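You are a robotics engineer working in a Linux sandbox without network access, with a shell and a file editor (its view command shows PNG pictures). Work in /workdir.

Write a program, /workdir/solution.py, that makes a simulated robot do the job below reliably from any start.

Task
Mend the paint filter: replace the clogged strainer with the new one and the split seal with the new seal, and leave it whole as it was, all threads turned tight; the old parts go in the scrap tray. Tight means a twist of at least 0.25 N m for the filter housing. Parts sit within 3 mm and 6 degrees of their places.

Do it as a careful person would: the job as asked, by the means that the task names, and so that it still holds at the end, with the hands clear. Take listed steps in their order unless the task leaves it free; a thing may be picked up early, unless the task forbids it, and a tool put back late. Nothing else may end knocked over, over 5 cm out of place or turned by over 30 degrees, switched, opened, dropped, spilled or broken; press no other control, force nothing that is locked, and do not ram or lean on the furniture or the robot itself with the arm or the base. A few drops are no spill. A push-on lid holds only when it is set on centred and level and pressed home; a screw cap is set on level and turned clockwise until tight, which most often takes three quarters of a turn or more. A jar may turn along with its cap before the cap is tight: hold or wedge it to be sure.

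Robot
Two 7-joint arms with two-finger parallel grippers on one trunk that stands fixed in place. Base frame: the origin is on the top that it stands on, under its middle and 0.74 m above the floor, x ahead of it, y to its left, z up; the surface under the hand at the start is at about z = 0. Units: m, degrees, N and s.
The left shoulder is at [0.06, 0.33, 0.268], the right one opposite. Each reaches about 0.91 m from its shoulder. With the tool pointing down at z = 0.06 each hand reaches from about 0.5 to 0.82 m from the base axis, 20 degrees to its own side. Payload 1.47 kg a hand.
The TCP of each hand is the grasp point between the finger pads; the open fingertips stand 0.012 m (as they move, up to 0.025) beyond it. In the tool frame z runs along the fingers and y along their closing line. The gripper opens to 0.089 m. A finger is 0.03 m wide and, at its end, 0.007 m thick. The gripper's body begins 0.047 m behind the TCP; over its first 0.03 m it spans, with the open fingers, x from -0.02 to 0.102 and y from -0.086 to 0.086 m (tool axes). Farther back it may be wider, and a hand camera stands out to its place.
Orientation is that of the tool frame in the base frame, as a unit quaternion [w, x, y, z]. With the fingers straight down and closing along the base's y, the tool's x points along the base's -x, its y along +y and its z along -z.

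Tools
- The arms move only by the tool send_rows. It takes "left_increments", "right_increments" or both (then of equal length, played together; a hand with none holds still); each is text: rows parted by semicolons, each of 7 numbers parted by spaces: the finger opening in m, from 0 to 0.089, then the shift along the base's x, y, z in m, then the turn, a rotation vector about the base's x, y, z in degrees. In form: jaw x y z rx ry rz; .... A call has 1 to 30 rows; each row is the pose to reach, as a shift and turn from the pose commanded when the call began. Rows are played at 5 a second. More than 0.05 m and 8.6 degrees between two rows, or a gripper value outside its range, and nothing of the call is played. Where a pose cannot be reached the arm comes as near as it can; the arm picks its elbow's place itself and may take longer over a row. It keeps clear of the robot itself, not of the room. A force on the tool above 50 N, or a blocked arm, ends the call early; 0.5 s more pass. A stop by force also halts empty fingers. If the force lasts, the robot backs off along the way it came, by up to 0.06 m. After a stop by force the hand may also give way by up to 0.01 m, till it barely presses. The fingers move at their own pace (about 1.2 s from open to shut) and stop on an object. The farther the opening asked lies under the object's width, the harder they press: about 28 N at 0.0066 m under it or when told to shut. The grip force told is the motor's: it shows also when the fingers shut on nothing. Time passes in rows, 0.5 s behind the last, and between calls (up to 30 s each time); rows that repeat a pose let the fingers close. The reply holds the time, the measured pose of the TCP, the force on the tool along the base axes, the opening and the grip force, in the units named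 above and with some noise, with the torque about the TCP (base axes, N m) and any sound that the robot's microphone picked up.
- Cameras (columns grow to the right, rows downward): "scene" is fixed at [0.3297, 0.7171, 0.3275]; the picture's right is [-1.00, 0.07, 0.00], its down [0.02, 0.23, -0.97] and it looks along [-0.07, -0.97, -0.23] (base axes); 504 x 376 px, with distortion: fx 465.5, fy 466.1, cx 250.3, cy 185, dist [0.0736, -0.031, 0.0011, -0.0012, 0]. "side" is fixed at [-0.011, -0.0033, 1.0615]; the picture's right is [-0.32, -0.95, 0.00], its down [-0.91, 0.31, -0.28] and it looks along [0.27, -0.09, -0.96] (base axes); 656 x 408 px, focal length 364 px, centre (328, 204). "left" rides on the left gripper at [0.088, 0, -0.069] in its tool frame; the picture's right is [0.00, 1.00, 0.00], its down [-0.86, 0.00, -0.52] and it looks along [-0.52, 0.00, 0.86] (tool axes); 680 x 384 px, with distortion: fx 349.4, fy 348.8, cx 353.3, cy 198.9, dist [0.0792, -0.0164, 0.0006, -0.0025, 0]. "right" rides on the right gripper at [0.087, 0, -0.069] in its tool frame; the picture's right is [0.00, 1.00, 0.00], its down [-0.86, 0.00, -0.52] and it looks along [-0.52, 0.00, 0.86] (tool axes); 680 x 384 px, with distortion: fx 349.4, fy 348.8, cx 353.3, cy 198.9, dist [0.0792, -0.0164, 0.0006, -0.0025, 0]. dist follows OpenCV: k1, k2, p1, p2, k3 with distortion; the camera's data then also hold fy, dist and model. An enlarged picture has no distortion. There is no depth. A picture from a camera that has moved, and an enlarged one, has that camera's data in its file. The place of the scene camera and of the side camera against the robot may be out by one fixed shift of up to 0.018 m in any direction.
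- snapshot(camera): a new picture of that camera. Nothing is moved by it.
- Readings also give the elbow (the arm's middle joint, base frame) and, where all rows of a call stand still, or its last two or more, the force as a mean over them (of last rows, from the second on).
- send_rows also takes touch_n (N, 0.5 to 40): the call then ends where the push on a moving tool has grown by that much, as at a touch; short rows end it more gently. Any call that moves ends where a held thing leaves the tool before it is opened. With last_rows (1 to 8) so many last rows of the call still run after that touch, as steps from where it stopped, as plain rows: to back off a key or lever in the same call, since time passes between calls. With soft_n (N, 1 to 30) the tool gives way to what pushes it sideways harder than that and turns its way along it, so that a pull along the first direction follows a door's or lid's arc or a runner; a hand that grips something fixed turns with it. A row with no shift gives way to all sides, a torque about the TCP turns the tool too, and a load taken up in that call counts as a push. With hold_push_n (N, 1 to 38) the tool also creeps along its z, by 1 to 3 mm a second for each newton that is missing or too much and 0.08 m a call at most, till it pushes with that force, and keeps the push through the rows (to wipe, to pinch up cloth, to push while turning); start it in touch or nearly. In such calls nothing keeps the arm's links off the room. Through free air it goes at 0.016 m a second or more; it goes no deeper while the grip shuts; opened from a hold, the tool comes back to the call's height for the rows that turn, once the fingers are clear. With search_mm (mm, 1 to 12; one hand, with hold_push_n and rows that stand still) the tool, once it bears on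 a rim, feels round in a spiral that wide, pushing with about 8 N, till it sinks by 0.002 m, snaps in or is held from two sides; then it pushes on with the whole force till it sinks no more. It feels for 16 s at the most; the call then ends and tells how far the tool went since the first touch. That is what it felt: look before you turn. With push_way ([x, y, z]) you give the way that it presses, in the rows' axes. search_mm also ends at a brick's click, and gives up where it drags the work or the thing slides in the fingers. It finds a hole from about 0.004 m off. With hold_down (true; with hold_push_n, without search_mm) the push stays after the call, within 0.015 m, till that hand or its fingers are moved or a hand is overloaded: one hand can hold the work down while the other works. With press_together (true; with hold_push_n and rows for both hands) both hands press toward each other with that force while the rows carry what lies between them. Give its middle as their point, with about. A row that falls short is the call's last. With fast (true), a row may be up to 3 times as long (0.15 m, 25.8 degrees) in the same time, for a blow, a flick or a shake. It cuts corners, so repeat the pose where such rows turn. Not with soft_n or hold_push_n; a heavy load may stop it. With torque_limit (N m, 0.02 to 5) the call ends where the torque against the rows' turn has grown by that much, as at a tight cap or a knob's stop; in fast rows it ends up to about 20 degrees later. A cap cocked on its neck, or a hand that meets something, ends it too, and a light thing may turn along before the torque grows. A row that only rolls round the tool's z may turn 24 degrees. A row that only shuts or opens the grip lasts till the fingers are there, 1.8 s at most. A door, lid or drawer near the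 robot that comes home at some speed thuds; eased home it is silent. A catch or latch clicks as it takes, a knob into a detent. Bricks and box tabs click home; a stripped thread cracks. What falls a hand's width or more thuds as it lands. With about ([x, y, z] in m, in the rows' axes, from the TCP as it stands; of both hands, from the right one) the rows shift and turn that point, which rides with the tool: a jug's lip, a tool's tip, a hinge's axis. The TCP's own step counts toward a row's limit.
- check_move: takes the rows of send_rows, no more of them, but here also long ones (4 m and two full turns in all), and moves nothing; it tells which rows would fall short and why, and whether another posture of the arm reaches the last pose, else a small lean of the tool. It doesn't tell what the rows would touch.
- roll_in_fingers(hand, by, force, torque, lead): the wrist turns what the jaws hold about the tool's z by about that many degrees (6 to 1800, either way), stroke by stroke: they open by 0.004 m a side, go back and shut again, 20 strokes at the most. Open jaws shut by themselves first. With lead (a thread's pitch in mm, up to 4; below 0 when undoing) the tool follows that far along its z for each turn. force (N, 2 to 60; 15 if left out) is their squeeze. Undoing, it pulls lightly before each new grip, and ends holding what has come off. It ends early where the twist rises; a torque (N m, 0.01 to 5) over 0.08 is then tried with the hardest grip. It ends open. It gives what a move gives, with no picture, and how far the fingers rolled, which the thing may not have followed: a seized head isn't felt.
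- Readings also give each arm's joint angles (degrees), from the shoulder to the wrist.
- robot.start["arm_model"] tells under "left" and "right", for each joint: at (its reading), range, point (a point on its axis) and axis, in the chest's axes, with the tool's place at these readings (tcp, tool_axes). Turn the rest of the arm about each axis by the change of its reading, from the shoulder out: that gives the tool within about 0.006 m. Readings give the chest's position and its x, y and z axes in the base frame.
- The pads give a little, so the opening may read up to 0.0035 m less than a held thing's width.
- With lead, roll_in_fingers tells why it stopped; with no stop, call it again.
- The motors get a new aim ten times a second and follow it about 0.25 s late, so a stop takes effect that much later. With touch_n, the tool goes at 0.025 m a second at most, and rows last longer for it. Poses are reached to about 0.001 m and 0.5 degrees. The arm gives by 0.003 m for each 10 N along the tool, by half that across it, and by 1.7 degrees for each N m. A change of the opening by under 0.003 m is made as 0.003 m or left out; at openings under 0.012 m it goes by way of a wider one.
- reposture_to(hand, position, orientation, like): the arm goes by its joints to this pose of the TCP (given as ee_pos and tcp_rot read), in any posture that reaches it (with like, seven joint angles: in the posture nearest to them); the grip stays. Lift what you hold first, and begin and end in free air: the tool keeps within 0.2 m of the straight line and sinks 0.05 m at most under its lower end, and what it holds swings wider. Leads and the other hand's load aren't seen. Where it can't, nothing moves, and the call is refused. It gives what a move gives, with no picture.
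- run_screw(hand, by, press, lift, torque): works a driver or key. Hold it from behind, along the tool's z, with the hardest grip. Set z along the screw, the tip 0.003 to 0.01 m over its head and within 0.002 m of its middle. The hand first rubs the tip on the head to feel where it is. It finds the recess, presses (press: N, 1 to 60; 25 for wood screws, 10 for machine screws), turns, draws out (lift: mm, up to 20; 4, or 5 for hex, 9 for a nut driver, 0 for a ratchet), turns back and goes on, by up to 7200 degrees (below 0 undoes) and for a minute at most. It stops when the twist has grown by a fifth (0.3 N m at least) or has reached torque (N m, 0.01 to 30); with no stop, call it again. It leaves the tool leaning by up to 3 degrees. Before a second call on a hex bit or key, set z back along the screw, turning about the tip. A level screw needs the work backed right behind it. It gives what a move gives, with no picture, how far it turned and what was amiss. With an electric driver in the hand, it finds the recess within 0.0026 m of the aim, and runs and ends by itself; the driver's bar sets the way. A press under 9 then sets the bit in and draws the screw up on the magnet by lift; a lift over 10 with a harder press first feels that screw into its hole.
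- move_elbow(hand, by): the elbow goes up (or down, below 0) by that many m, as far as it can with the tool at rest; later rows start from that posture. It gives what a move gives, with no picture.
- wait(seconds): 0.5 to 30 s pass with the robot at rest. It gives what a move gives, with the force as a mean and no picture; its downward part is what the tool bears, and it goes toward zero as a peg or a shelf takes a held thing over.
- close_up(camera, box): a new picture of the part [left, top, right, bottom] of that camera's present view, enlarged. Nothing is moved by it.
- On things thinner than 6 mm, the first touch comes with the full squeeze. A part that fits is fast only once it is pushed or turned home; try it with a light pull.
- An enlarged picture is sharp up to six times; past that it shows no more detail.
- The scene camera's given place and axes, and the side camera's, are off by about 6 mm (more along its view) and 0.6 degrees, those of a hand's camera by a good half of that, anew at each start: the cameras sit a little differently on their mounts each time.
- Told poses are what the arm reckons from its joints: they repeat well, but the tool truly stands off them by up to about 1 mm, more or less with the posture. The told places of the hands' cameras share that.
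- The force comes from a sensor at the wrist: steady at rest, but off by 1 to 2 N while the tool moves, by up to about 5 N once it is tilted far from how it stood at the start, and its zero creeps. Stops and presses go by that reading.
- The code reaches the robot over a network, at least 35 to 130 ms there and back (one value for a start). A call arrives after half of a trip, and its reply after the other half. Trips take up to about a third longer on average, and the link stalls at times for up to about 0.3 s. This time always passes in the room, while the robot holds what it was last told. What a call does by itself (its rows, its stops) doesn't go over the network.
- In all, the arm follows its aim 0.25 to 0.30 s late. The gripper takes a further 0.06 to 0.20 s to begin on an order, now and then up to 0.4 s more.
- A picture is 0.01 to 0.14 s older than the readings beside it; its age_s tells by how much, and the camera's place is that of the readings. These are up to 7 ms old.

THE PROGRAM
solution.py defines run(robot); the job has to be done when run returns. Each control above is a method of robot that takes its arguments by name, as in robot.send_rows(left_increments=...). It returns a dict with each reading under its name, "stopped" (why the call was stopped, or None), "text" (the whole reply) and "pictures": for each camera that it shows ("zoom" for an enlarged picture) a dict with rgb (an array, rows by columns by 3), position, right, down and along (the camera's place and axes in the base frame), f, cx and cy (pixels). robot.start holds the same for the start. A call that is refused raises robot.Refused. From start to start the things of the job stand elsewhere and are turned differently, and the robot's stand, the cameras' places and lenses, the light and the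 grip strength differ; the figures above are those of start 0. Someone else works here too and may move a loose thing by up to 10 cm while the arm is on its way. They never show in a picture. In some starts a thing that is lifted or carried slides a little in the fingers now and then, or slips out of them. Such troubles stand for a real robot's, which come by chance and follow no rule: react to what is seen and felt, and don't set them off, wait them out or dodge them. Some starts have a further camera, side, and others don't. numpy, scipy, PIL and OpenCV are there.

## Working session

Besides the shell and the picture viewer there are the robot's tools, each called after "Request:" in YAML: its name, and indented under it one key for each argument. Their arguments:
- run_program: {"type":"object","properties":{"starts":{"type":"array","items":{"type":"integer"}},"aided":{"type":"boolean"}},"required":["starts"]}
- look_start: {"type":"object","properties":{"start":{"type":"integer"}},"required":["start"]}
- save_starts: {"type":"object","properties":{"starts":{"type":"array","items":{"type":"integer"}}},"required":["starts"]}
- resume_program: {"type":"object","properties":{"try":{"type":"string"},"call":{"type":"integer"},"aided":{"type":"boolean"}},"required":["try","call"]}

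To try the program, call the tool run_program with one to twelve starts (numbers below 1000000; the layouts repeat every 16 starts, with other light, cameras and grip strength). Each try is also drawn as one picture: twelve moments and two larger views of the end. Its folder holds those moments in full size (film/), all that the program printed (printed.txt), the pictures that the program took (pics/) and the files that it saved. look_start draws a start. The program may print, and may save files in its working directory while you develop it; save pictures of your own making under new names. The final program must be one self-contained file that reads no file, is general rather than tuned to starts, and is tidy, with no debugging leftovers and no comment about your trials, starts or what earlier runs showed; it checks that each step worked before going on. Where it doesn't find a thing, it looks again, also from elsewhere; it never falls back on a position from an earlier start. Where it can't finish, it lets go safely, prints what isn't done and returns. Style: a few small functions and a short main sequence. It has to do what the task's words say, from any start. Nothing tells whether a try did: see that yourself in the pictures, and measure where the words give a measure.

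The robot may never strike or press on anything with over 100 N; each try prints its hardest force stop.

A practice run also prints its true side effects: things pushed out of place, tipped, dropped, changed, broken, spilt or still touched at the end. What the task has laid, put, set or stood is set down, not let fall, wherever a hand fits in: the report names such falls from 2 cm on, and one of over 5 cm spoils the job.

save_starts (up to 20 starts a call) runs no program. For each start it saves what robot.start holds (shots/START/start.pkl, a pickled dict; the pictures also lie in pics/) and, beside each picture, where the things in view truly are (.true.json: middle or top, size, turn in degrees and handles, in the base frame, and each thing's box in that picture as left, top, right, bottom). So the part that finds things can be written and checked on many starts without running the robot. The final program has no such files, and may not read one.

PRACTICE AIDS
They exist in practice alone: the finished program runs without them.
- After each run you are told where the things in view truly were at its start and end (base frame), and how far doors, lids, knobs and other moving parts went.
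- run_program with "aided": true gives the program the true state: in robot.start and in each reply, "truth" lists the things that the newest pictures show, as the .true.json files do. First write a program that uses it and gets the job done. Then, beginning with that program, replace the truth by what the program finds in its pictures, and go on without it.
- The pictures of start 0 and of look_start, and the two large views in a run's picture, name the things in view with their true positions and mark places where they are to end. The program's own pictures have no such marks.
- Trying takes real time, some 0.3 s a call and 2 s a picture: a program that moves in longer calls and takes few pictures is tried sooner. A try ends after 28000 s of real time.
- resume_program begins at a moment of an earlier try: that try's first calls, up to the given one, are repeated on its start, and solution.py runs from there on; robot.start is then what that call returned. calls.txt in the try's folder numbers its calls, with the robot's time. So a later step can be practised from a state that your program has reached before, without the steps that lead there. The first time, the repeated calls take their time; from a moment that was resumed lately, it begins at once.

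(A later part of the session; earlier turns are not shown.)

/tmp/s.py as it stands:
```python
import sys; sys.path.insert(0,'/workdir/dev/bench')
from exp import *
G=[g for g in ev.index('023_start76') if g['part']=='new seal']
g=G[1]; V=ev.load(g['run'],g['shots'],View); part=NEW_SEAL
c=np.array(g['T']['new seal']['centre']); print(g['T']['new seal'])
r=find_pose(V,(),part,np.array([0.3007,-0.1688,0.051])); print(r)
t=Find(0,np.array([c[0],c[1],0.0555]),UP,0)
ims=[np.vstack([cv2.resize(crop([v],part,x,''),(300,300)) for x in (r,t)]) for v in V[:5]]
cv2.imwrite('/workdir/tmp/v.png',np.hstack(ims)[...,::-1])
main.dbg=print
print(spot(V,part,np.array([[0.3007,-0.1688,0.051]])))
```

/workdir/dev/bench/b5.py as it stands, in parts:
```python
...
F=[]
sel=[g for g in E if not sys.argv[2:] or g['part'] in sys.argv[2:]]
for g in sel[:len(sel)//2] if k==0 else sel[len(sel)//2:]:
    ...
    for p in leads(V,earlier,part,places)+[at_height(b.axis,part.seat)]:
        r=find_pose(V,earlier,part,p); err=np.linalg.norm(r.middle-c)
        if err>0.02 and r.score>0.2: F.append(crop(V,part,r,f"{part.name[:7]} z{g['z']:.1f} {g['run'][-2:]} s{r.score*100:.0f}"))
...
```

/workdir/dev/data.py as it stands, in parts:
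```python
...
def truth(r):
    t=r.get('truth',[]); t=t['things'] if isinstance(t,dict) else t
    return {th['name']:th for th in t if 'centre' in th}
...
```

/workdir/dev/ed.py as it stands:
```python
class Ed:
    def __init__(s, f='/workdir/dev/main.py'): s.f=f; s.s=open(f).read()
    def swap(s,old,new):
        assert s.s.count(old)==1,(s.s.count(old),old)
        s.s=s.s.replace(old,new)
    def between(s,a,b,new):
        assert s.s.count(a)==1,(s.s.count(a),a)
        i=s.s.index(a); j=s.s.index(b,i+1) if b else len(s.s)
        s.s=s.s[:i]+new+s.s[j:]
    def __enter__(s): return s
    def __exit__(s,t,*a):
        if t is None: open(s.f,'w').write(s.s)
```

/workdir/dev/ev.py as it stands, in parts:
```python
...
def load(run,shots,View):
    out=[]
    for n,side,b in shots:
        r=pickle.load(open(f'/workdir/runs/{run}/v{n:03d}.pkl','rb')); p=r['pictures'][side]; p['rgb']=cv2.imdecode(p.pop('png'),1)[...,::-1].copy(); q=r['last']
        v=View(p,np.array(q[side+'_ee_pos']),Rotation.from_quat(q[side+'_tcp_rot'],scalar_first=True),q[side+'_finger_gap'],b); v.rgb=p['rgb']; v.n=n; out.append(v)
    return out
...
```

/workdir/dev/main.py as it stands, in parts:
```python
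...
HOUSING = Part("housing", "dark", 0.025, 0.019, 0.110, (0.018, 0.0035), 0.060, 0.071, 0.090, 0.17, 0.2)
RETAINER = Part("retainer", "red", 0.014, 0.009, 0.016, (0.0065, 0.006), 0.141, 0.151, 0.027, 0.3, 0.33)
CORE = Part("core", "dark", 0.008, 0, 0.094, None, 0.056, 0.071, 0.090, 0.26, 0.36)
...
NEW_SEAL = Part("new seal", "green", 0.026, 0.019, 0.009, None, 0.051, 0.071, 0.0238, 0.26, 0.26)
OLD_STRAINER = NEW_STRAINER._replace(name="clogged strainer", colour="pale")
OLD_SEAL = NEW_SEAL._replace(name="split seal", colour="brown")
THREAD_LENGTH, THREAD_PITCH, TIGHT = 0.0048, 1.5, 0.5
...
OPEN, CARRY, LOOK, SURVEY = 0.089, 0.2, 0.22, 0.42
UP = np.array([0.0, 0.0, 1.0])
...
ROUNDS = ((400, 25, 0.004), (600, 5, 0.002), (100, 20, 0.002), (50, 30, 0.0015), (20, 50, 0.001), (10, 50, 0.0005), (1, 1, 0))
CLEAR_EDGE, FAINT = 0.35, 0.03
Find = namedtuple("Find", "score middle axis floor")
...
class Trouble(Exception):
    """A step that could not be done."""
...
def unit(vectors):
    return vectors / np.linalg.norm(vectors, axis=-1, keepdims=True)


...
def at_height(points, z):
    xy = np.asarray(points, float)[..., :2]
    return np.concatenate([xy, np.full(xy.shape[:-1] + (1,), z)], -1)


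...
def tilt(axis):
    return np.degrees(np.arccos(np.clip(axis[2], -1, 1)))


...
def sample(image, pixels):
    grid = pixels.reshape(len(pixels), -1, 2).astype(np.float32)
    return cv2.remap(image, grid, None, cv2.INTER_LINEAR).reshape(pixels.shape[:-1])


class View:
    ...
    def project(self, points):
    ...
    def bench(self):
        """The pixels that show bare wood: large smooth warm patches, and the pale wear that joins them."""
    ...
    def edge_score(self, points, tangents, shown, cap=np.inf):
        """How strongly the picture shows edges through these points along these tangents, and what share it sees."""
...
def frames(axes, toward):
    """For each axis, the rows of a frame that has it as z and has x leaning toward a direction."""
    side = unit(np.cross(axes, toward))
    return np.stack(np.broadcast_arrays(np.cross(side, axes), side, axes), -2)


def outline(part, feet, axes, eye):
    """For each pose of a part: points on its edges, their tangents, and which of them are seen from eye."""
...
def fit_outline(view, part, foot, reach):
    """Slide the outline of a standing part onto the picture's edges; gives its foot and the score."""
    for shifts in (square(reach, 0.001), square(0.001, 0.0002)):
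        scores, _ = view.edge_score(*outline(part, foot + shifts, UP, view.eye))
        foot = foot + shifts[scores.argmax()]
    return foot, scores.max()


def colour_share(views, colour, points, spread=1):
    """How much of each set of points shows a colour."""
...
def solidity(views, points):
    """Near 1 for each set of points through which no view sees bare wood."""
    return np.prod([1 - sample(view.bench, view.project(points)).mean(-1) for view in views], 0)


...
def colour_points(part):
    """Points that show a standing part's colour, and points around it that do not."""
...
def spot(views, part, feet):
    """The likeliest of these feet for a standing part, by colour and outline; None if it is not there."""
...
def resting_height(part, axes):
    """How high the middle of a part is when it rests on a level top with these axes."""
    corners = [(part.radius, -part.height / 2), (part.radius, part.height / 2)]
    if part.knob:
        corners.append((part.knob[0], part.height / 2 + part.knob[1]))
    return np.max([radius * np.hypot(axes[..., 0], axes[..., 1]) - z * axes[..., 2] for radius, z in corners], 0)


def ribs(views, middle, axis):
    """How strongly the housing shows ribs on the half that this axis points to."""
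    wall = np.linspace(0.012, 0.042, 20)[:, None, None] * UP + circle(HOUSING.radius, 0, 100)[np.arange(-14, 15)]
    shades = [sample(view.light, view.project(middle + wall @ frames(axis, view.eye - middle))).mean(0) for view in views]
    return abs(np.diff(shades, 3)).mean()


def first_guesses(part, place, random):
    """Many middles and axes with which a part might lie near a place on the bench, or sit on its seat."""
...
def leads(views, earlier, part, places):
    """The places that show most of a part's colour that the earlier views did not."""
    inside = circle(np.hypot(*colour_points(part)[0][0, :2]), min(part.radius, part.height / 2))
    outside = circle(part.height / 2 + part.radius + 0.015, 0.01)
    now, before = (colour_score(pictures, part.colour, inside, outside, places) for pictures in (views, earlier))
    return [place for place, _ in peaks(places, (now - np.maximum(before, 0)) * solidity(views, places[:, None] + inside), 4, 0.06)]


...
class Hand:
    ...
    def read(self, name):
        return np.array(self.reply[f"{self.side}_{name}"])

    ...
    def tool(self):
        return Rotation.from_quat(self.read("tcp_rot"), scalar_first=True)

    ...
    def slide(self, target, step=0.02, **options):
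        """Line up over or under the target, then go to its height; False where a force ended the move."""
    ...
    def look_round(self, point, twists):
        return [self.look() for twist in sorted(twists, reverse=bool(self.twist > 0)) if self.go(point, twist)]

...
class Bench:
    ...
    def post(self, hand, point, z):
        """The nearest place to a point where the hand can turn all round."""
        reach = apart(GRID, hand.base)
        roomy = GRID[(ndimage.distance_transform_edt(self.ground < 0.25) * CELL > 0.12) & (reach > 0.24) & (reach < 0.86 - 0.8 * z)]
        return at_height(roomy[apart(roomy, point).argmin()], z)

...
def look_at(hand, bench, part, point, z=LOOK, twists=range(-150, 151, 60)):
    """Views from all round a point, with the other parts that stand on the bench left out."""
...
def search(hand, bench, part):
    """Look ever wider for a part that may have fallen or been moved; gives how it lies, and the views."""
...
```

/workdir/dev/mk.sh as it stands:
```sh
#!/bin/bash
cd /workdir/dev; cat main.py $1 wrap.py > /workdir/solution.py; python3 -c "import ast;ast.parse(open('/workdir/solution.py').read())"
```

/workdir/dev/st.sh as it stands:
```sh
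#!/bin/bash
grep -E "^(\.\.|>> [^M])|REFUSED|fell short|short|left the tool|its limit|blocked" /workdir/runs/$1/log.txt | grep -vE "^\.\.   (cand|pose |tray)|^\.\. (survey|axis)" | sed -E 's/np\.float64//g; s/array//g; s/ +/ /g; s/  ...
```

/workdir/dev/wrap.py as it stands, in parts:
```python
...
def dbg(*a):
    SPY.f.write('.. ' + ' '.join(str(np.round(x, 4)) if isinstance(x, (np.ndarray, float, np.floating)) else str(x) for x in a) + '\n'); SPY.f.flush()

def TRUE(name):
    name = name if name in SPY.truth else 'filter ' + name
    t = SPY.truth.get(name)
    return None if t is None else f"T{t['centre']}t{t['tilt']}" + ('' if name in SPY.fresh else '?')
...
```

View /workdir/tmp/v.png

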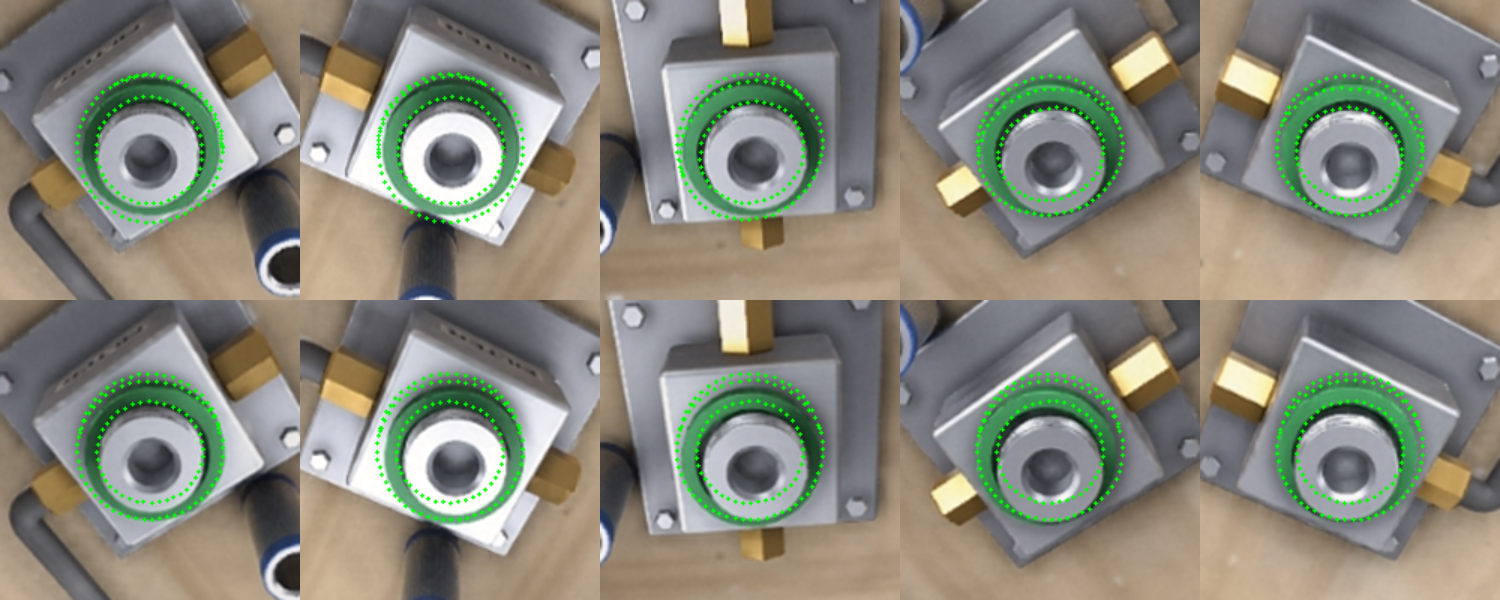

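```bash
cd /workdir/dev && python3 - <<'E'
from ed import Ed
with Ed() as e:
    e.between("def find_pose(views", "def leads(", '''def pose_scores(views, earlier, part, floor, middles, axes):
    """How well poses fit a part's colour, where the earlier views lack it, and its outline (if they are few)."""
    points = middles[:, None] + (colour_points(part)[0] - part.height / 2 * UP) @ frames(axes, UP + 0.01)
    floating = abs(middles[:, 2] - floor - resting_height(part, axes))
    scores = colour_share(views, part.colour, points) * solidity(views, points) / (1 + np.minimum(floating, 0.01) / 0.04)
    if len(axes) <= 3000:
        feet = middles - axes * part.height / 2
        edges, seen = np.sum([view.edge_score(*outline(part, feet, axes, view.eye), CLEAR_EDGE) for view in views], 0)
        scores *= (edges / CLEAR_EDGE / (seen + 0.3)) ** 2
    return scores if floor else scores * (1 - 0.8 * colour_share(earlier, part.colour, points)) ** 2


def find_pose(views, earlier, part, place):
    """How a part lies near a place: guesses close in on the best fit, and upright is preferred if it fits too."""
    random, floor = np.random.default_rng(0), place[2]
    middles, axes = first_guesses(part, place, random)
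    for kept, brood, scatter in ROUNDS:
        scores = pose_scores(views, earlier, part, floor, middles, axes)
        best = np.repeat(np.argsort(-scores)[:kept], brood)
        middles = middles[best] + random.normal(0, scatter, (len(best), 3))
        axes = unit(axes[best] + random.normal(0, scatter / max(part.height / 2, part.radius), (len(best), 3)))
    score, middle, axis = scores.max(), middles[0], axes[0]
    if ribs(views, middle, -axis) > ribs(views, middle, axis) if part is HOUSING else not part.knob and axis[2] < 0:
        axis = -axis
    dbg('  pose', part.name, place, middle, axis, score)
    foot = spot(views, part, at_height(middle, floor + THREAD_LENGTH * (part is HOUSING and floor > 0))[None])
    if foot is not None and tilt(axis) < 30:
        upright = foot + part.height / 2 * UP
        ratio = pose_scores(views, earlier, part, floor, upright[None], UP[None])[0] / score
        dbg('  ratio', ratio, tilt(axis), middle[2] - upright[2])
        if ratio > 0.5:
            return Find(1.5 * score, upright, UP, floor)
    return Find(score, middle, axis, floor)


''')
E
python3 ev.py '01[7-9]_*' '02*' ; cd bench; python3 - <<'E'
s=open('b5.py').read()
s=s.replace("r=find_pose(V,earlier,part,p);","R.clear(); r=find_pose(V,earlier,part,p);")
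s=s.replace("""{'U' if r.axis is UP else ''}\"""","""{'U' if r.axis is UP else ''}{R[0] if R else ''}\"""")
s=s.replace("F=[]","F=[]; R=[]\nmain.dbg=lambda *a: R.append(f'<r{a[1]:.2f} t{a[2]:.0f} z{a[3]*1000:.0f}>') if a[0]=='  ratio' else None")
s=s.replace("sel=[g for g in E if not sys.argv[2:] or g['part'] in sys.argv[2:]]","sel=[g for g in E if g['z']<0.3]")
open('b7.py','w').write(s)
E
ls /workdir/runs | cut -c1-3 | uniq -c | tr '\n' ' '; (timeout 560 python3 b7.py 0 & timeout 560 python3 b7.py 1; wait); cat /workdir/tmp/b5_?.txt | wc -l;  cat /workdir/tmp/b5_?.txt | grep '<' | sort
```

```text
135 Counter({('retainer', 0.2): 22, ('core', 0.2): 21, ('housing', 0.2): 19, ('clogged strainer', 0.2): 15, ('core', 0.4): 11, ('housing', 0.4): 8, ('split seal', 0.2): 8, ('new strainer', 0.2): 8, ('clogged strainer', 0.4): 7, ('retainer', 0.4): 6, ('new strainer', 0.4): 4, ('split seal', 0.4): 3, ('new seal', 0.2): 3})
      4 012      12 013       2 014      12 015       2 016       6 017      12 018       2 019       6 020       8 021       1 022       1 023 82
clogged s z0.2 25 t  0 h 35 d0.00 *71U<r0.91 t1 z2> 12 12 12 S14 (10s)
clogged s z0.2 50 t  0 h106 d0.00 2 4 12 11 S*40U<r0.94 t1 z1> (20s)
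clogged s z0.2 64 t  0 h 39 d0.03 1 *50U<r0.92 t2 z3> 5 2 S0 (16s)
clogged s z0.2 65 t  0 h 39 d0.00 3 *52U<r0.74 t1 z8> 4 3 S0 (31s)
clogged s z0.2 69 t  0 h 39 d0.00 *72U<r0.85 t2 z1> 8 11 4 S12 (19s)
core      z0.2 24 t  0 h 48 d0.00 *89U<r1.00 t0 z0> 17 18 7 S7 (8s)
core      z0.2 27 t  0 h 48 d0.04 20 *93U<r0.74 t0 z-0> 18 20 S7 (6s)
core      z0.2 49 t180 h 48 d0.00 *96U<r1.00 t0 z0> 3 5 4 S19 (8s)
core      z0.2 49 t180 h 48 d0.01 *94U<r1.00 t0 z-1> 11 3 5 S15 (8s)
core      z0.2 52 t  0 h 48 d0.02 *94U<r0.97 t0 z-0> 22 18 23 S6 (7s)
core      z0.2 53 t  0 h 48 d0.01 *97U<r0.97 t1 z-0> 13 13 11 S2 (5s)
core      z0.2 75 t  0 h 48 d0.00 *111U<r1.00 t1 z0> 9 *111U<r1.01 t0 z0> 20 S3 (13s)
core      z0.2 75 t  0 h 48 d0.01 *109U<r1.00 t0 z0> *109U<r1.00 t0 z0> 6 10 S9 (17s)
housing   z0.2 49 t  0 h121 d0.02 3 3 4 2 S*28U<r0.74 t1 z3> (21s)
housing   z0.2 52 t  0 h 57 d0.01 *36U<r0.85 t0 z1> 3 4 9 S4 (17s)
housing   z0.2 71 t 90 h 25 d0.12 *65 *65 7 3<r0.39 t19 z6> S5 (32s)
new seal  z0.2 52 t180 h  5 d0.04 *112U<r1.00 t1 z1> S0 (5s)
new seal  z0.2 54 t180 h  5 d0.11 *99U<r1.00 t1 z1> S0 (4s)
new strai z0.2 49 t  0 h106 d0.02 9 9 9 9 S*35U<r0.93 t1 z1> (8s)
retainer  z0.2 52 t  0 h 11 d0.01 *89U<r0.97 t2 z0> S0 (4s)
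retainer  z0.2 53 t  0 h 11 d0.01 *82U<r0.99 t1 z0> S7 (2s)
retainer  z0.2 54 t  0 h 11 d0.08 *79U<r0.98 t1 z0> 11 10 10 S0 (8s)
retainer  z0.2 54 t  0 h 11 d0.09 *77U<r1.00 t2 z0> 4 7 8 S0 (17s)
retainer  z0.2 69 t  0 h 11 d0.10 *99U<r0.96 t2 z-1> S0 (15s)
retainer  z0.2 75 t  0 h 11 d0.10 *112U<r0.98 t1 z1> 13 14 3 S0 (7s)
split sea z0.2 17 t  0 h  5 d0.02 *65U<r0.99 t2 z1> 5 3 3 S2 (11s)
split sea z0.2 24 t  0 h  5 d0.00 *52U<r0.97 t1 z0> 18 8 2 S1 (10s)
split sea z0.2 25 t  0 h  5 d0.00 *59U<r0.80 t7 z3> 14 2 12 S0 (10s)
split sea z0.2 27 t  0 h  5 d0.01 *56U<r0.99 t1 z0> 2 9 4 S1 (11s)
split sea z0.2 29 t  0 h  5 d0.02 *58U<r0.98 t0 z-1> 11 10 3 S0 (7s)
split sea z0.2 53 t  0 h  9 d0.00 *109U<r0.98 t5 z2> 5 7 7 S0 (9s)
split sea z0.2 54 t  0 h  9 d0.00 *113U<r1.00 t4 z2> 17 4 11 S0 (11s)
```

```bash
cd /workdir/dev && cp ../tmp/events.pkl ../tmp/events_all.pkl; python3 ev.py '023*'; cd bench;  (timeout 560 python3 b7.py 0 & timeout 560 python3 b7.py 1; wait); cat /workdir/tmp/b5_?.txt | sort; cat >> /tmp/s.py <<'E'
for g in G[2:8]:
    V=ev.load(g['run'],g['shots'],View); main.dbg=lambda *a: print(*a) if 'ratio' in a[0] else None
    find_pose(V,(),part,np.array([0.3007,-0.1688,0.051]))
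E
python3 /tmp/s.py
```

```text
12 Counter({('retainer', 0.2): 6, ('clogged strainer', 0.2): 2, ('core', 0.2): 2, ('retainer', 0.4): 1, ('new seal', 0.2): 1})
clogged s z0.2 76 t  0 h 35 d0.06 *67U<r0.64 t0 z4> 8 14 18 S13 (14s)
clogged s z0.2 76 t 90 h 17 d0.07 *39 6 3 9 S9 (18s)
core      z0.2 76 t 90 h  8 d0.06 *44 10 7 6 S7 (13s)
core      z0.2 76 t180 h 48 d0.06 *59<r0.40 t0 z1> 8 7 2 S7 (8s)
new seal  z0.2 76 t  0 h 56 d0.00 *37<r0.05 t15 z54> S*78U<r0.76 t9 z9> (7s)
retainer  z0.2 76 t  0 h 11 d0.05 *93U<r0.68 t2 z5> 12 7 3 S0 (21s)
retainer  z0.2 76 t  0 h 11 d0.08 *95U<r0.57 t3 z6> 12 7 3 S0 (19s)
retainer  z0.2 76 t 90 h 14 d0.00 +48 15 5 5 S0 (17s)
retainer  z0.2 76 t140 h 12 d0.15 25 S0 (8s)
retainer  z0.2 76 t140 h 13 d0.06 26 +16 24 S0 (26s)
retainer  z0.2 76 t140 h 13 d0.32 12 8 7 4 S0 (13s)
{'name': 'new seal', 'centre': [0.302, -0.17, 0.056], 'size': [0.052, 0.052, 0.009], 'yaw': -27.0, 'tilt': 0, 'foot_top_z': [0.051, 0.06]}
Find(score=np.float64(0.8258855582777953), middle=array([ 0.30143584, -0.16849204,  0.0555    ]), axis=array([0., 0., 1.]), floor=np.float64(0.051))
  cand new seal [ 0.3007 -0.1688  0.051 ] 0.6935471 0.4793955259685696 6
[ 0.3015 -0.1685  0.051 ]
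  ratio 0.7398660194357487 10.987065558704607 0.005114492282434387
  ratio 0.7432086451621535 11.194754108734069 0.005061894772044329
  ratio 0.7578061974321895 12.414257491356594 0.005516723342772228
  ratio 0.7494983867183739 14.056790298589238 0.005826682656083021
  ratio 0.7363259319581391 12.614969236540915 0.005431146138436836
  ratio 0.7563659132331818 11.475649519134864 0.0053042690307801565
```

```bash
cd /workdir/dev/bench && cat > c1.py <<'E'
from exp import *
import re,glob
from data import truth
def groups(run):
    L=open(f'/workdir/runs/{run}/log.txt').read().split('\n'); pend=[]; out=[]; bias=np.zeros(3)
    for l in L:
        m=re.match(r'#(\d+) snap (\w+)',l)
        if m: pend.append((int(m[1]),m[2],np.zeros(3)))
        elif l.startswith('.. ') and not l.startswith('..  '):
            if pend: out.append((l[3:],pend))
            pend=[]
    return out
def T(run,shots,name):
    for n,_,_ in shots:
        t=truth(pickle.load(open(f'/workdir/runs/{run}/v{n:03d}.pkl','rb')))
        if name in t: return np.array(t[name]['centre'])
D=[]
for run in sorted(r.split('/')[-1] for p in ('015*','017*','018*','020*','022*','023*') for r in glob.glob('/workdir/runs/'+p)):
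    G=groups(run); ax=[g for g in G if g[0].startswith('axis')]; sv=[g for g in G if g[0].startswith('survey')]; ns=[g for g in G if g[0].startswith('locate new seal')]
    if not (ax and ns and sv): continue
    axis=np.array([float(x) for x in re.match(r'axis \[([^]]*)\]',ax[-1][0])[1].split()])
    bias=np.array([float(x) for x in re.search(r'bias \[([^]]*)\]',ax[-1][0])[1].split()])
    c=T(run,ns[0][1],'new seal')
    if c is None or c[2]>0.01: continue
    def meas(shots,part,foot,reach):
        out=[]
        for v in ev.load(run,shots,View):
            top=foot+part.height*UP; 
            if sample(v.clear,v.project(foot+colour_points(part)[0])[None]).mean()<0.9: continue
            f,s=fit_outline(v,part,foot,reach); out.append(dict(lens=v.lens,eye=v.eye,axes=v.axes,tool=v.tool,foot=f,s=s))
        return out
    d=dict(run=run,axis=axis,bias=bias,seal=c,near=meas([s for g in ax for s in g[1]],HOUSING,axis,0.008),far=meas([s for s in sv[0][1] if s[1]=='left'],HOUSING,axis,0.01),ns=meas(ns[0][1],NEW_SEAL,at_height(c,0),0.008))
    D.append(d)
    e=np.mean([m['tool'].inv().apply(m['foot']-at_height(c,0)) for m in d['ns']],0)
    print(run,len(d['near']),len(d['far']),len(d['ns']),'bias',np.round(bias[:2]*1000,1),'at seal',np.round(e[:2]*1000,1),'resid',np.round((e-bias)[:2]*1000,1),flush=True)
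pickle.dump(D,open('/workdir/tmp/calib.pkl','wb'))
E
python3 c1.py
```

```text
015_start1 6 3 2 bias [4.6 0.7] at seal [3.5 0.8] resid [-1.1  0.1]
015_start10 6 0 2 bias [-2.5  2.4] at seal [-1.   2.5] resid [1.5 0.1]
015_start11 6 3 2 bias [1.  0.9] at seal [1.5 1.9] resid [0.5 1. ]
015_start12 6 0 2 bias [-4.2 -3.3] at seal [-3.2 -4. ] resid [ 1.  -0.7]
015_start14 6 3 2 bias [ 1.5 -0.2] at seal [-0.5  0.2] resid [-2.   0.4]
015_start2 6 4 2 bias [-1.   3.7] at seal [-0.6  3.5] resid [ 0.4 -0.2]
015_start3 6 0 2 bias [-3.1 -0.7] at seal [-2.6 -0.5] resid [0.5 0.2]
015_start4 6 4 2 bias [1.3 0.6] at seal [-0.6  0.5] resid [-1.9 -0.1]
015_start6 6 0 2 bias [-0.3 -0.6] at seal [-0.7 -2. ] resid [-0.4 -1.4]
015_start7 6 3 2 bias [-3.   0.7] at seal [-2.8  0.4] resid [ 0.2 -0.3]
015_start8 6 4 2 bias [-2.5 -2.2] at seal [-1.9 -3.2] resid [ 0.6 -1. ]
015_start9 6 3 2 bias [3.2 1.2] at seal [3.2 1.3] resid [0.  0.1]
018_start32 6 1 3 bias [ 3.1 -2. ] at seal [ 3.3 -2.1] resid [ 0.2 -0.1]
018_start33 6 3 3 bias [3.3 3.3] at seal [3.3 3.6] resid [0.  0.3]
018_start34 6 3 3 bias [-5.4  0.3] at seal [-6.6  0.4] resid [-1.2  0.1]
018_start36 6 9 3 bias [ 4.1 -3.4] at seal [ 4.9 -3.9] resid [ 0.8 -0.5]
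018_start37 6 3 3 bias [1.4 1.2] at seal [1.9 0.9] resid [ 0.5 -0.3]
018_start38 6 1 3 bias [-1.1 -0.5] at seal [-3.3 -0.1] resid [-2.2  0.4]
018_start39 6 3 3 bias [ 2.3 -2.2] at seal [ 3.7 -2.5] resid [ 1.4 -0.3]
018_start43 6 3 3 bias [ 4.4 -2.3] at seal [ 2.4 -2.9] resid [-2.  -0.6]
018_start44 6 0 3 bias [6.5 5.2] at seal [5.  5.8] resid [-1.5  0.6]
018_start46 6 3 3 bias [ 4.1 -1.1] at seal [ 4.8 -1. ] resid [0.7 0.1]
018_start47 6 3 3 bias [-1.6  1.1] at seal [-1.6  1.5] resid [0.  0.4]
020_start52 6 4 3 bias [1.9 2.6] at seal [2.4 1.8] resid [ 0.5 -0.8]
020_start53 6 3 3 bias [ 3.5 -2.5] at seal [ 4.8 -2.3] resid [1.3 0.2]
020_start54 6 0 3 bias [ 2.8 -0.5] at seal [ 4.  -0.9] resid [ 1.2 -0.4]
022_start75 6 2 3 bias [4.9 0.6] at seal [5. 1.] resid [0.1 0.4]
023_start76 6 0 3 bias [0.2 3.2] at seal [-2.6  3.5] resid [-2.8  0.3]
```

```bash
cd /workdir/dev && python3 - <<'E'
from ed import Ed
with Ed() as e:
    e.swap("if ratio > 0.5:","if ratio > 0.4:")
    e.between("def centre_on_filter(", "def look_at(", '''def sight_housing(hand, guess, post, reach):
    """Views from all round give the housing's foot, and how far the camera seems to sit off its told place."""
    views = hand.look_round(post, range(-135, 136, 90))
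    if len(views) < 4:
        raise Trouble("the filter could not be seen from all round")
    feet = np.array([fit_outline(view, HOUSING, guess, reach)[0] for view in views])
    dbg('  sight', (feet - feet.mean(0))[:, :2].ravel() * 1000)
    return feet.mean(0), np.mean([view.tool.inv().apply(foot - feet.mean(0)) for view, foot in zip(views, feet)], 0)


def centre_on_filter(hand, bench):
    """Correct the camera from as far as it will look at the bench, then find the filter's axis from close by."""
    rough, hand.bias = sight_housing(hand, bench.axis, bench.post(hand, bench.axis, LOOK + HOUSING.seat + HOUSING.height), 0.016)
    dbg('axis', rough, 'bias', hand.bias, TRUE('filter housing'))
    bench.axis, _ = sight_housing(hand, rough, at_height(rough, 0.25), 0.006)
    dbg('axis', bench.axis, 'bias', hand.bias, TRUE('filter housing'))
    for part in (HOUSING, RETAINER, OLD_STRAINER, CORE, OLD_SEAL):
        bench.feet[part] = at_height(bench.axis, part.seat)


''')
E
./mk.sh slipper.py
```

```text
(no output)
```

Request:
run_program:
  starts: [77]
  aided: true

```text
start 77: the program ran to its end; ended at 527 s after 276 calls; force stops 0; side effects: pf old mesh was dropped, not set down; picture: runs/024_start77/film.png
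truly, at the start (base frame, m): new seal middle [0.374, 0.039, 0.005], turned -134.0 degrees; new strainer middle [0.607, -0.044, 0.035], turned -73.0 degrees; filter housing middle [0.57, 0.05, 0.117], turned 0.0 degrees; split seal middle [0.57, 0.05, 0.056], turned 0.0 degrees; scrap tray top [0.385, -0.113, 0.004], turned -24.0 degrees; leaflet middle [0.488, 0.335, 0.133], turned -3.0 degrees; scrap tray middle [0.385, -0.113, 0.018], turned -24.0 degrees
truly, at the end (base frame, m): filter core middle [0.476, 0.144, 0.048], turned -6.0 degrees; new seal middle [0.374, 0.039, 0.005], turned -135.0 degrees; new strainer middle [0.607, -0.044, 0.035], turned -73.0 degrees; filter retainer middle [0.22, -0.01, 0.011], turned -34.0 degrees; filter housing middle [0.26, 0.11, 0.057], turned -2.0 degrees; clogged strainer middle [0.418, -0.16, 0.039], turned -50.0 degrees; split seal middle [0.572, 0.05, 0.056], turned -2.0 degrees; scrap tray top [0.385, -0.113, 0.004], turned -24.0 degrees; leaflet middle [0.488, 0.335, 0.133], turned -3.0 degrees
Stopped: the core clings to the fingers. Not done: park the core, scrap the split seal, insert the new seal, insert the core, insert the new strainer, insert the retainer, screw on the housing
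```

```bash
cd /workdir && grep -E "sight|^.. axis" runs/024_start77/log.txt | cut -c1-200; dev/st.sh 024_start77 200 | grep -vE "poses|^.. far|tray|sight" | tail -40; tail -42 runs/024_start77/log.txt | sed -E 's/ q=\[[^]]*\]//; s/0\.00000/0/g' | cut -c1-220
```

```text
..   sight [ 1.85  1.45  1.05 -1.95 -2.35 -1.35 -0.55  1.85]
.. axis [0.5703 0.0505 0.06  ] bias [ 0.0005  0.0022 -0.    ] T[0.57, 0.05, 0.117]t0
..   sight [-0.85  0.05  0.35  2.05 -1.05 -0.75  1.55 -1.35]
.. axis [0.5697 0.0492 0.06  ] bias [ 0.0005  0.0022 -0.    ] T[0.57, 0.05, 0.117]t0
.. STEP housing take_off
.. grasp housing True off [-0.1 0.1 0.5]
.. touch housing 0.9
.. let go housing True [0.2596 0.1101 0. ]
.. STEP retainer park
.. grasp retainer True off [-0.4 -0.1 0.1]
.. INJECTED [0.5696 0.0492 0.2168]
.. slipped retainer [0.5696 0.0492 0.2168]
.. ratio 0.883 0.5089 -0.0012
.. near retainer 0.8935 [0.5704 0.05 0.149 ] 0.0 0.0 T[0.57, 0.051, 0.152]t0
.. grasp retainer True off [ 0.5843 -0.2296 0.4 ]
.. touch retainer 0.5
.. let go retainer True [ 0.2198 -0.0099 0. ]
.. STEP clogged strainer scrap
.. grasp clogged strainer True off [ 0.3 -0.1 0.6]
.. INJECTED [ 0.4179 -0.1593 0.264 ]
.. slipped clogged strainer [ 0.4179 -0.1593 0.264 ]
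.. ratio 0.8282 0.3303 0.0044
.. near clogged strainer 0.7366 [ 0.4185 -0.1584 0.035 ] 0.0 0.0 T[0.418, -0.158, 0.039]t0
.. grasp clogged strainer True off [-0.0705 0.1745 0.4 ]
.. touch clogged strainer -3.7
.. let go clogged strainer True [ 0.4179 -0.1597 0. ]
.. STEP core park
.. grasp core True off [ 0.1 -0. 0.7]
.. INJECTED [0.4902 0.0864 0.2894]
.. slipped core [0.4902 0.0864 0.2894]
.. near core 0.5415 [0.3644 0.079 0.0081] 89.9861 -17.7037 T[0.363, 0.081, 0.008]t90
.. grasp core True off [ 0.2098 -0.0656 0.4784]
.. tip core 75 0.0316 0.0047
.. touch core 8.1107
.. let go core False [0.4601 0.1302 0. ]
.. let go core False [0.4601 0.1302 0. ]
.. let go core False [0.4601 0.1302 0. ]
>> Stopped: the core clings to the fingers. Not done: park the core, scrap the split seal, insert the new seal, insert the core, insert the new strainer, insert the retainer, screw on the housing
..   pose core [0.3681 0.0786 0.    ] [0.3644 0.079  0.0081] [ 9.526e-01 -3.041e-01  2.000e-04] 0.5415
..   cand core [0.3644 0.079  0.    ] 0.3714 0.2114 4
.. near core 0.5415 [0.3644 0.079  0.0081] 89.9861 -17.7037 T[0.363, 0.081, 0.008]t90
..   poses core 58 [(23, -15, 0.305), (22, -30, 0.341), (24, -15, 0.606)]
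#247 t=454.6 reposture_to ['left', [0.3500000000000004, 0.08500000000000074, 0.22], [40.198032059400866, -16.71371073952537, 0.0, 135.52033927490314, 0.0030088606398103127, 61.196881771991855, 22.670409278038097], [6.051
#248 t=455.8 reposture_to ['left', [0.34999016692224744, 0.08356559574293489, 0.22], [37.35553337970925, -5.089241682609188, 0.0, 122.2782386628728, 5.128840553681813, 77.02693340549804, 17.88777121585276], [-0.020085342
#249 t=457.4 send_rows ['0.03200 -0.00021 -0.00033 -0.00010 0.11656 0.09907 -0.19566 /2'] p=[0.3499, 0.0836, 0.2199] F=[0.3, 0.0, -0.4] Tz=0.0 gap=0.032 g=0.0 
#250 t=463.7 send_rows ['0.03200 0.00009 -0.00003 -0.13764 -0.18092 0.01527 0.31296 /28', 6] p=[0.3499, 0.0833, 0.0822] F=[0.2, 0.1, -0.3] Tz=0.0 gap=0.032 g=0.1 
#251 t=466.4 send_rows ['0.03200 0.00009 0.00027 -0.04418 -0.14022 0.02407 -0.28066 /10', 6] p=[0.35, 0.0836, 0.038] F=[0.2, 0.1, -0.4] Tz=0.0 gap=0.032 g=0.1 
#252 t=468.1 send_rows ['0.03200 -0.00001 -0.00003 -0.00798 0.08594 -0.48609 0.25928 /5', 6] p=[0.3502, 0.0835, 0.0305] F=[0.1, -0.1, -0.2] Tz=-0.01 gap=0.032 g=0.1 
#253 t=469.9 send_rows ['0 0 0 0 0 0 0 /3'] p=[0.3502, 0.0835, 0.0305] F=[0.1, -0.2, -0.1] Tz=-0.01 gap=0.0161 g=28.4 
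.. grasp core True off [ 0.2098 -0.0656  0.4784] F [0.1755 0.161  0.0572]
#254 t=472.0 send_rows ['0 0 0 0.01200 0.02449 0.34351 -0.28865 /7', 7] p=[0.3498, 0.084, 0.0421] F=[0.1, -0.1, -0.5] Tz=-0.02 gap=0.0161 g=28.0 
.. tip core 75 0.0316 0.0047
#255 t=477.9 send_rows ['0 0 0 0.24790 0.15593 -0.03719 0.26863 /26'] p=[0.3498, 0.0835, 0.2902] F=[0.1, -0.1, -0.5] Tz=-0.01 gap=0.0161 g=27.9 
..   poses core 96 [(65, 75, 0.02), (65, 75, 0.021), (65, 75, 0.022)]
#256 t=481.0 reposture_to ['left', [0.4600000000000005, 0.09500000000000075, 0.29000000000000004], [30.43398646831617, -2.8902421950732466, 0.0, 109.9926924431549, 0.0017564712155393781, 72.90106492481591, 65.01156798048
#257 t=483.4 reposture_to ['left', [0.4600000000000005, 0.13000000000000078, 0.29000000000000004], [57.58501462004919, -2.884749936756073, 0.0, 133.118037554354, -74.6805099362462, 84.8521414895713, 130.34052171080248], 
#258 t=489.7 send_rows ['0 -0.00010 0.00030 -0.13907 0.06812 -0.12020 0.04282 /28', 4] p=[0.4599, 0.1302, 0.1507] F=[1.4, 0.4, -2.0] Tz=0.11 gap=0.0161 g=27.5 
#259 t=494.6 send_rows ['0 0.00010 -0.00020 -0.09911 0.01827 0.29897 0.11772 /21', 4] p=[0.4602, 0.1298, 0.0516] F=[1.4, 0.4, -1.9] Tz=0.11 gap=0.0161 g=27.7 
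#260 t=497.2 send_rows ['0 -0.00020 0.00020 -0.02801 0.12098 -0.27187 0.04977 /20', 3] p=[0.4601, 0.1302, 0.0397] F=[1.5, 0.4, -1.9] Tz=0.12 gap=0.0161 g=27.8 stopped in row 10 (left hand): the force on the tool changed 
.. touch core 8.1107
#261 t=498.9 send_rows ['0.03200 0 0 0 0 0 0 /3'] p=[0.4601, 0.1301, 0.0398] F=[1.5, 0.4, -1.7] Tz=0.11 gap=0.0315 g=0.1 
#262 t=501.2 send_rows ['0.03200 0 0.00010 0.06990 0.06112 0.19528 -0.49920 /8'] p=[0.4597, 0.1307, 0.1095] F=[1.4, 0.5, -2.0] Tz=0.09 gap=0.0315 g=0.0 
#263 t=503.1 send_rows ['0 0 0 0 0 0 0 /3'] p=[0.4598, 0.1306, 0.1094] F=[1.5, 0.5, -1.9] Tz=0.11 gap=0.0152 g=27.6 
.. let go core False [0.4601 0.1302 0.    ]
#264 t=504.1 send_rows ['0 0.00030 -0.00040 -0.07970 -0.49303 0.02458 0.08886 /28', 3] p=[0.46, 0.1302, 0.1093] F=[1.3, 0.4, -1.4] Tz=0.11 gap=0.0152 g=28.2 stopped in row 2 (left hand): the force on the tool changed by 
#265 t=506.0 send_rows ['0.04400 0 0 0 0 0 0 /3'] p=[0.46, 0.1302, 0.1093] F=[1.4, 0.4, -1.9] Tz=0.11 gap=0.0439 g=0.0 
#266 t=507.1 send_rows ['0.04400 0.00010 0 0.00040 0.16697 0.08440 0.01588 /2'] p=[0.46, 0.1302, 0.1093] F=[1.4, 0.5, -1.6] Tz=0.1 gap=0.0439 g=0.1 
#267 t=509.2 send_rows ['0 0 0 0 0 0 0 /3'] p=[0.4603, 0.1303, 0.1091] F=[1.3, 0.5, -1.8] Tz=0.09 gap=0.0152 g=27.7 
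.. let go core False [0.4601 0.1302 0.    ]
#268 t=510.3 send_rows ['0 -0.00020 -0.00010 -0.07940 0.30274 -0.30498 0.00685 /28', 3] p=[0.4606, 0.1303, 0.109] F=[1.5, 0.5, -1.4] Tz=0.07 gap=0.0152 g=27.7 stopped in row 2 (left hand): the force on the tool changed b
#269 t=512.2 send_rows ['0.05600 0 0 0 0 0 0 /3'] p=[0.4604, 0.1302, 0.1086] F=[1.4, 0.6, -1.5] Tz=0.08 gap=0.0564 g=0.0 
#270 t=513.3 send_rows ['0.05600 -0.00030 0 0.00110 -0.45669 0.13333 0.02592 /2'] p=[0.4595, 0.13, 0.1099] F=[1.4, 0.5, -1.8] Tz=0.09 gap=0.0564 g=0.0 
#271 t=515.3 send_rows ['0 0 0 0 0 0 0 /3'] p=[0.4596, 0.13, 0.1098] F=[1.3, 0.6, -1.8] Tz=0.08 gap=0.0147 g=28.2 
.. let go core False [0.4601 0.1302 0.    ]
#272 t=516.4 send_rows ['0 0.00050 0.00020 -0.08010 0.06812 -0.12020 0.04282 /28', 3] p=[0.4598, 0.1299, 0.1099] F=[1.1, 0.6, -0.9] Tz=0.06 gap=0.0147 g=27.6 stopped in row 2 (left hand): the force on the tool changed by
#273 t=517.5 send_rows ['0 0 0 -0.08990 0.06812 -0.12020 0.04282 /19', 4] p=[0.46, 0.1298, 0.1099] F=[1.3, 0.4, -1.3] Tz=0.08 gap=0.0145 g=27.6 stopped in row 2 (left hand): the force on the tool changed by as much as wa
#274 t=519.2 send_rows ['0.02650 0 0 0 0 0 0 /3'] p=[0.46, 0.1298, 0.1098] F=[1.4, 0.6, -1.8] Tz=0.08 gap=0.0265 g=0.0 
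#275 t=525.5 send_rows ['0.02650 0 0 0.27142 -0.02467 0.35798 -0.06393 /28'] p=[0.4599, 0.1302, 0.3812] F=[1.5, 0.6, -1.6] Tz=0.1 gap=0.0265 g=0.1 
#276 t=527.1 send_rows ['0.02650 0.00010 -0.00040 0.03880 0.15399 -0.09030 0.10871 /5'] p=[0.4602, 0.1298, 0.4199] F=[1.4, 0.5, -1.6] Tz=0.09 gap=0.0265 g=0.0 
>> Stopped: the core clings to the fingers. Not done: park the core, scrap the split seal, insert the new seal, insert the core, insert the new strainer, insert the retainer, screw on the housing
```

View /workdir/runs/024_start77/film.png

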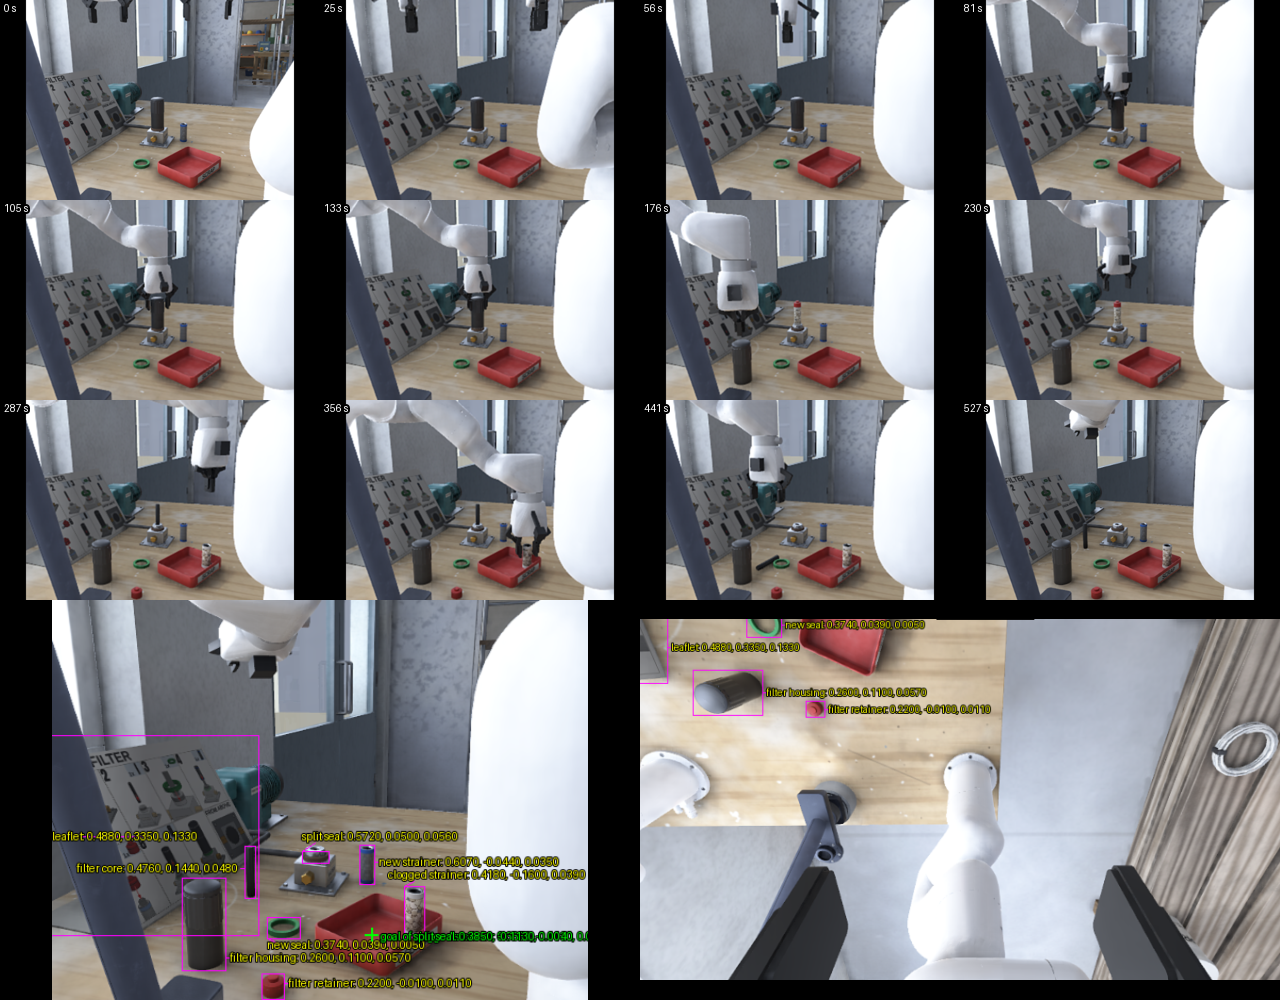

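```bash
cd /workdir/dev && python3 - <<'E'
from ed import Ed
with Ed() as e:
    e.swap("hand.slide(start + 0.07 * UP, 0.01)","hand.slide(at_height(start, max(start[2] + 0.07, part.height + 0.05)), 0.01)")
E
./mk.sh slipper.py; cd ../runs; for r in 018* 020* 022* 023*; do grep -A1 "^.. axis" $r/log.txt | tr -d '\n' | sed -E 's/#[^#]*\.\. axis/.. axis/; s/.*\.\. axis/axis/; s/bias \[[^]]*\]//; s/ +/ /g; s/(\]t0).*/\1/' ; echo; done
```

```text
axis [ 0.249 -0.2204 0.06 ] [ 0.0003 0. -0.0004 -0.0002 0. 0. 0. 0. ] T[0.25, -0.22, 0.117]t0
axis [0.5696 0.051 0.06 ] [-0.0007 -0.0005 -0.0003 -0.0001 0.0013 0.0003 -0.0005 0.0001] T[0.57, 0.05, 0.117]t0
axis [0.3757 0.0923 0.06 ] [-0.0001 -0. -0.0001 0.0004 -0.0001 -0.0002 0.0003 -0.0002] T[0.375, 0.092, 0.117]t0
axis [0.3746 0.0916 0.06 ] [-0. 0.0002 0.0001 0.0004 0.0003 -0.0004 -0.0005 -0.0002] T[0.375, 0.092, 0.117]t0
axis [0.3744 0.0927 0.06 ] [ 0.0001 -0.0002 -0.0001 0.0003 0.0001 -0.0002 -0.0001 0. ] T[0.375, 0.092, 0.117]t0
axis [ 0.2499 -0.2191 0.06 ] [-0.0001 -0.0004 0.0001 0.0002 0.0001 0.0002 -0.0001 0. ] T[0.25, -0.22, 0.117]t0
axis [0.3741 0.0929 0.06 ] [-0.0001 -0.0002 0. 0.0003 -0.0004 0. 0.0005 -0.0002] T[0.375, 0.092, 0.117]t0
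axis [ 0.4026 -0.1199 0.06 ] [ 0.0002 0.0001 -0.0001 -0.0001 -0.0001 0.0003 0. -0.0003] T[0.403, -0.12, 0.117]t0
axis [ 0.2994 -0.1696 0.06 ] [-0.0001 -0.0002 0.0002 0.0004 -0.0001 -0. 0. -0. ] T[0.3, -0.17, 0.117]t0
axis [0.5711 0.0501 0.06 ] [ 0.0001 0.0003 -0.0005 0.0001 0.0001 -0.0001 0.0003 -0.0003] T[0.57, 0.05, 0.117]t0
axis [0.5209 0.0509 0.06 ] [ 0.0001 -0.0004 0.0003 0.0002 -0.0003 0.0004 -0.0001 -0.0002] T[0.52, 0.05, 0.117]t0
axis [0.4686 0.0496 0.06 ] [ 0.0002 0.0001 -0.0004 -0.0001 0. -0.0001 0.0002 0.0001] T[0.47, 0.05, 0.117]t0
axis [0.3744 0.0925 0.06 ] [ 0.0007 0.0001 -0. 0.0001 -0.0003 0.0001 -0.0005 -0.0001] T[0.375, 0.092, 0.117]t0
axis [ 0.2505 -0.2189 0.06 ] [ 0. -0.0001 0.0002 -0.0001 0. 0.0001 -0.0004 0.0001] T[0.25, -0.22, 0.117]t0
axis [0.3729 0.0922 0.06 ] [ 0.001 0.0005 0.0008 0.0003 0.0008 0. -0.0026 -0.0008] T[0.375, 0.092, 0.117]t0
axis [0.3736 0.0906 0.06 ] [-0.0001 0.0001 -0.0001 0.0003 -0.0001 -0.0003 0.0003 -0.0001] T[0.375, 0.092, 0.117]t0
axis [ 0.2497 -0.221 0.06 ] [ 0. 0.0001 0. 0.0003 -0.0004 -0.0001 0.0003 -0.0003] T[0.25, -0.22, 0.117]t0
axis [ 0.2509 -0.2187 0.06 ] [ 0.0006 0.0001 -0.0002 0.0005 -0.0006 0.0001 0.0002 -0.0009] T[0.25, -0.22, 0.117]t0
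axis [ 0.401 -0.1215 0.06 ] [ 0.0023 0.0001 -0.0001 -0.0011 -0.0017 0.0013 -0.0005 -0.0005] T[0.403, -0.12, 0.117]t0
axis [ 0.3007 -0.1688 0.06 ] [-0.0001 -0.0005 0.0001 -0.0001 0.0001 0.0003 -0.0001 0.0003] T[0.3, -0.17, 0.117]t0
```

```bash
cd /workdir/dev && python3 - <<'E'
from ed import Ed
with Ed() as e:
    e.between("def sight_housing(", "def centre_on_filter(", '''def sight_housing(hand, guess, post, reach):
    """Views from all round give the housing's foot, and how far the camera seems to sit off its told place."""
    def misses(x):
        return np.ravel([x[:2] + view.tool.apply([*x[2:], 0])[:2] - foot[:2] for view, foot in zip(views, feet)])
    views = hand.look_round(post, ALL_ROUND)
    if len(views) < 3:
        raise Trouble("the filter could not be seen from all round")
    feet = [fit_outline(view, HOUSING, guess, reach)[0] for view in views]
    fit = optimize.least_squares(misses, [*guess[:2], 0, 0], loss="soft_l1", f_scale=0.0002).x
    dbg('  sight', misses(fit) * 1000)
    return at_height(fit[:2], guess[2]), at_height(fit[2:], 0)


''')
    e.swap("z=LOOK, twists=range(-150, 151, 60)):","z=LOOK, twists=ALL_ROUND):")
    e.swap("UP = np.array([0.0, 0.0, 1.0])\n","ALL_ROUND = range(-150, 151, 60)\nUP = np.array([0.0, 0.0, 1.0])\n")
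E
./mk.sh slipper.py
```

```text
(no output)
```

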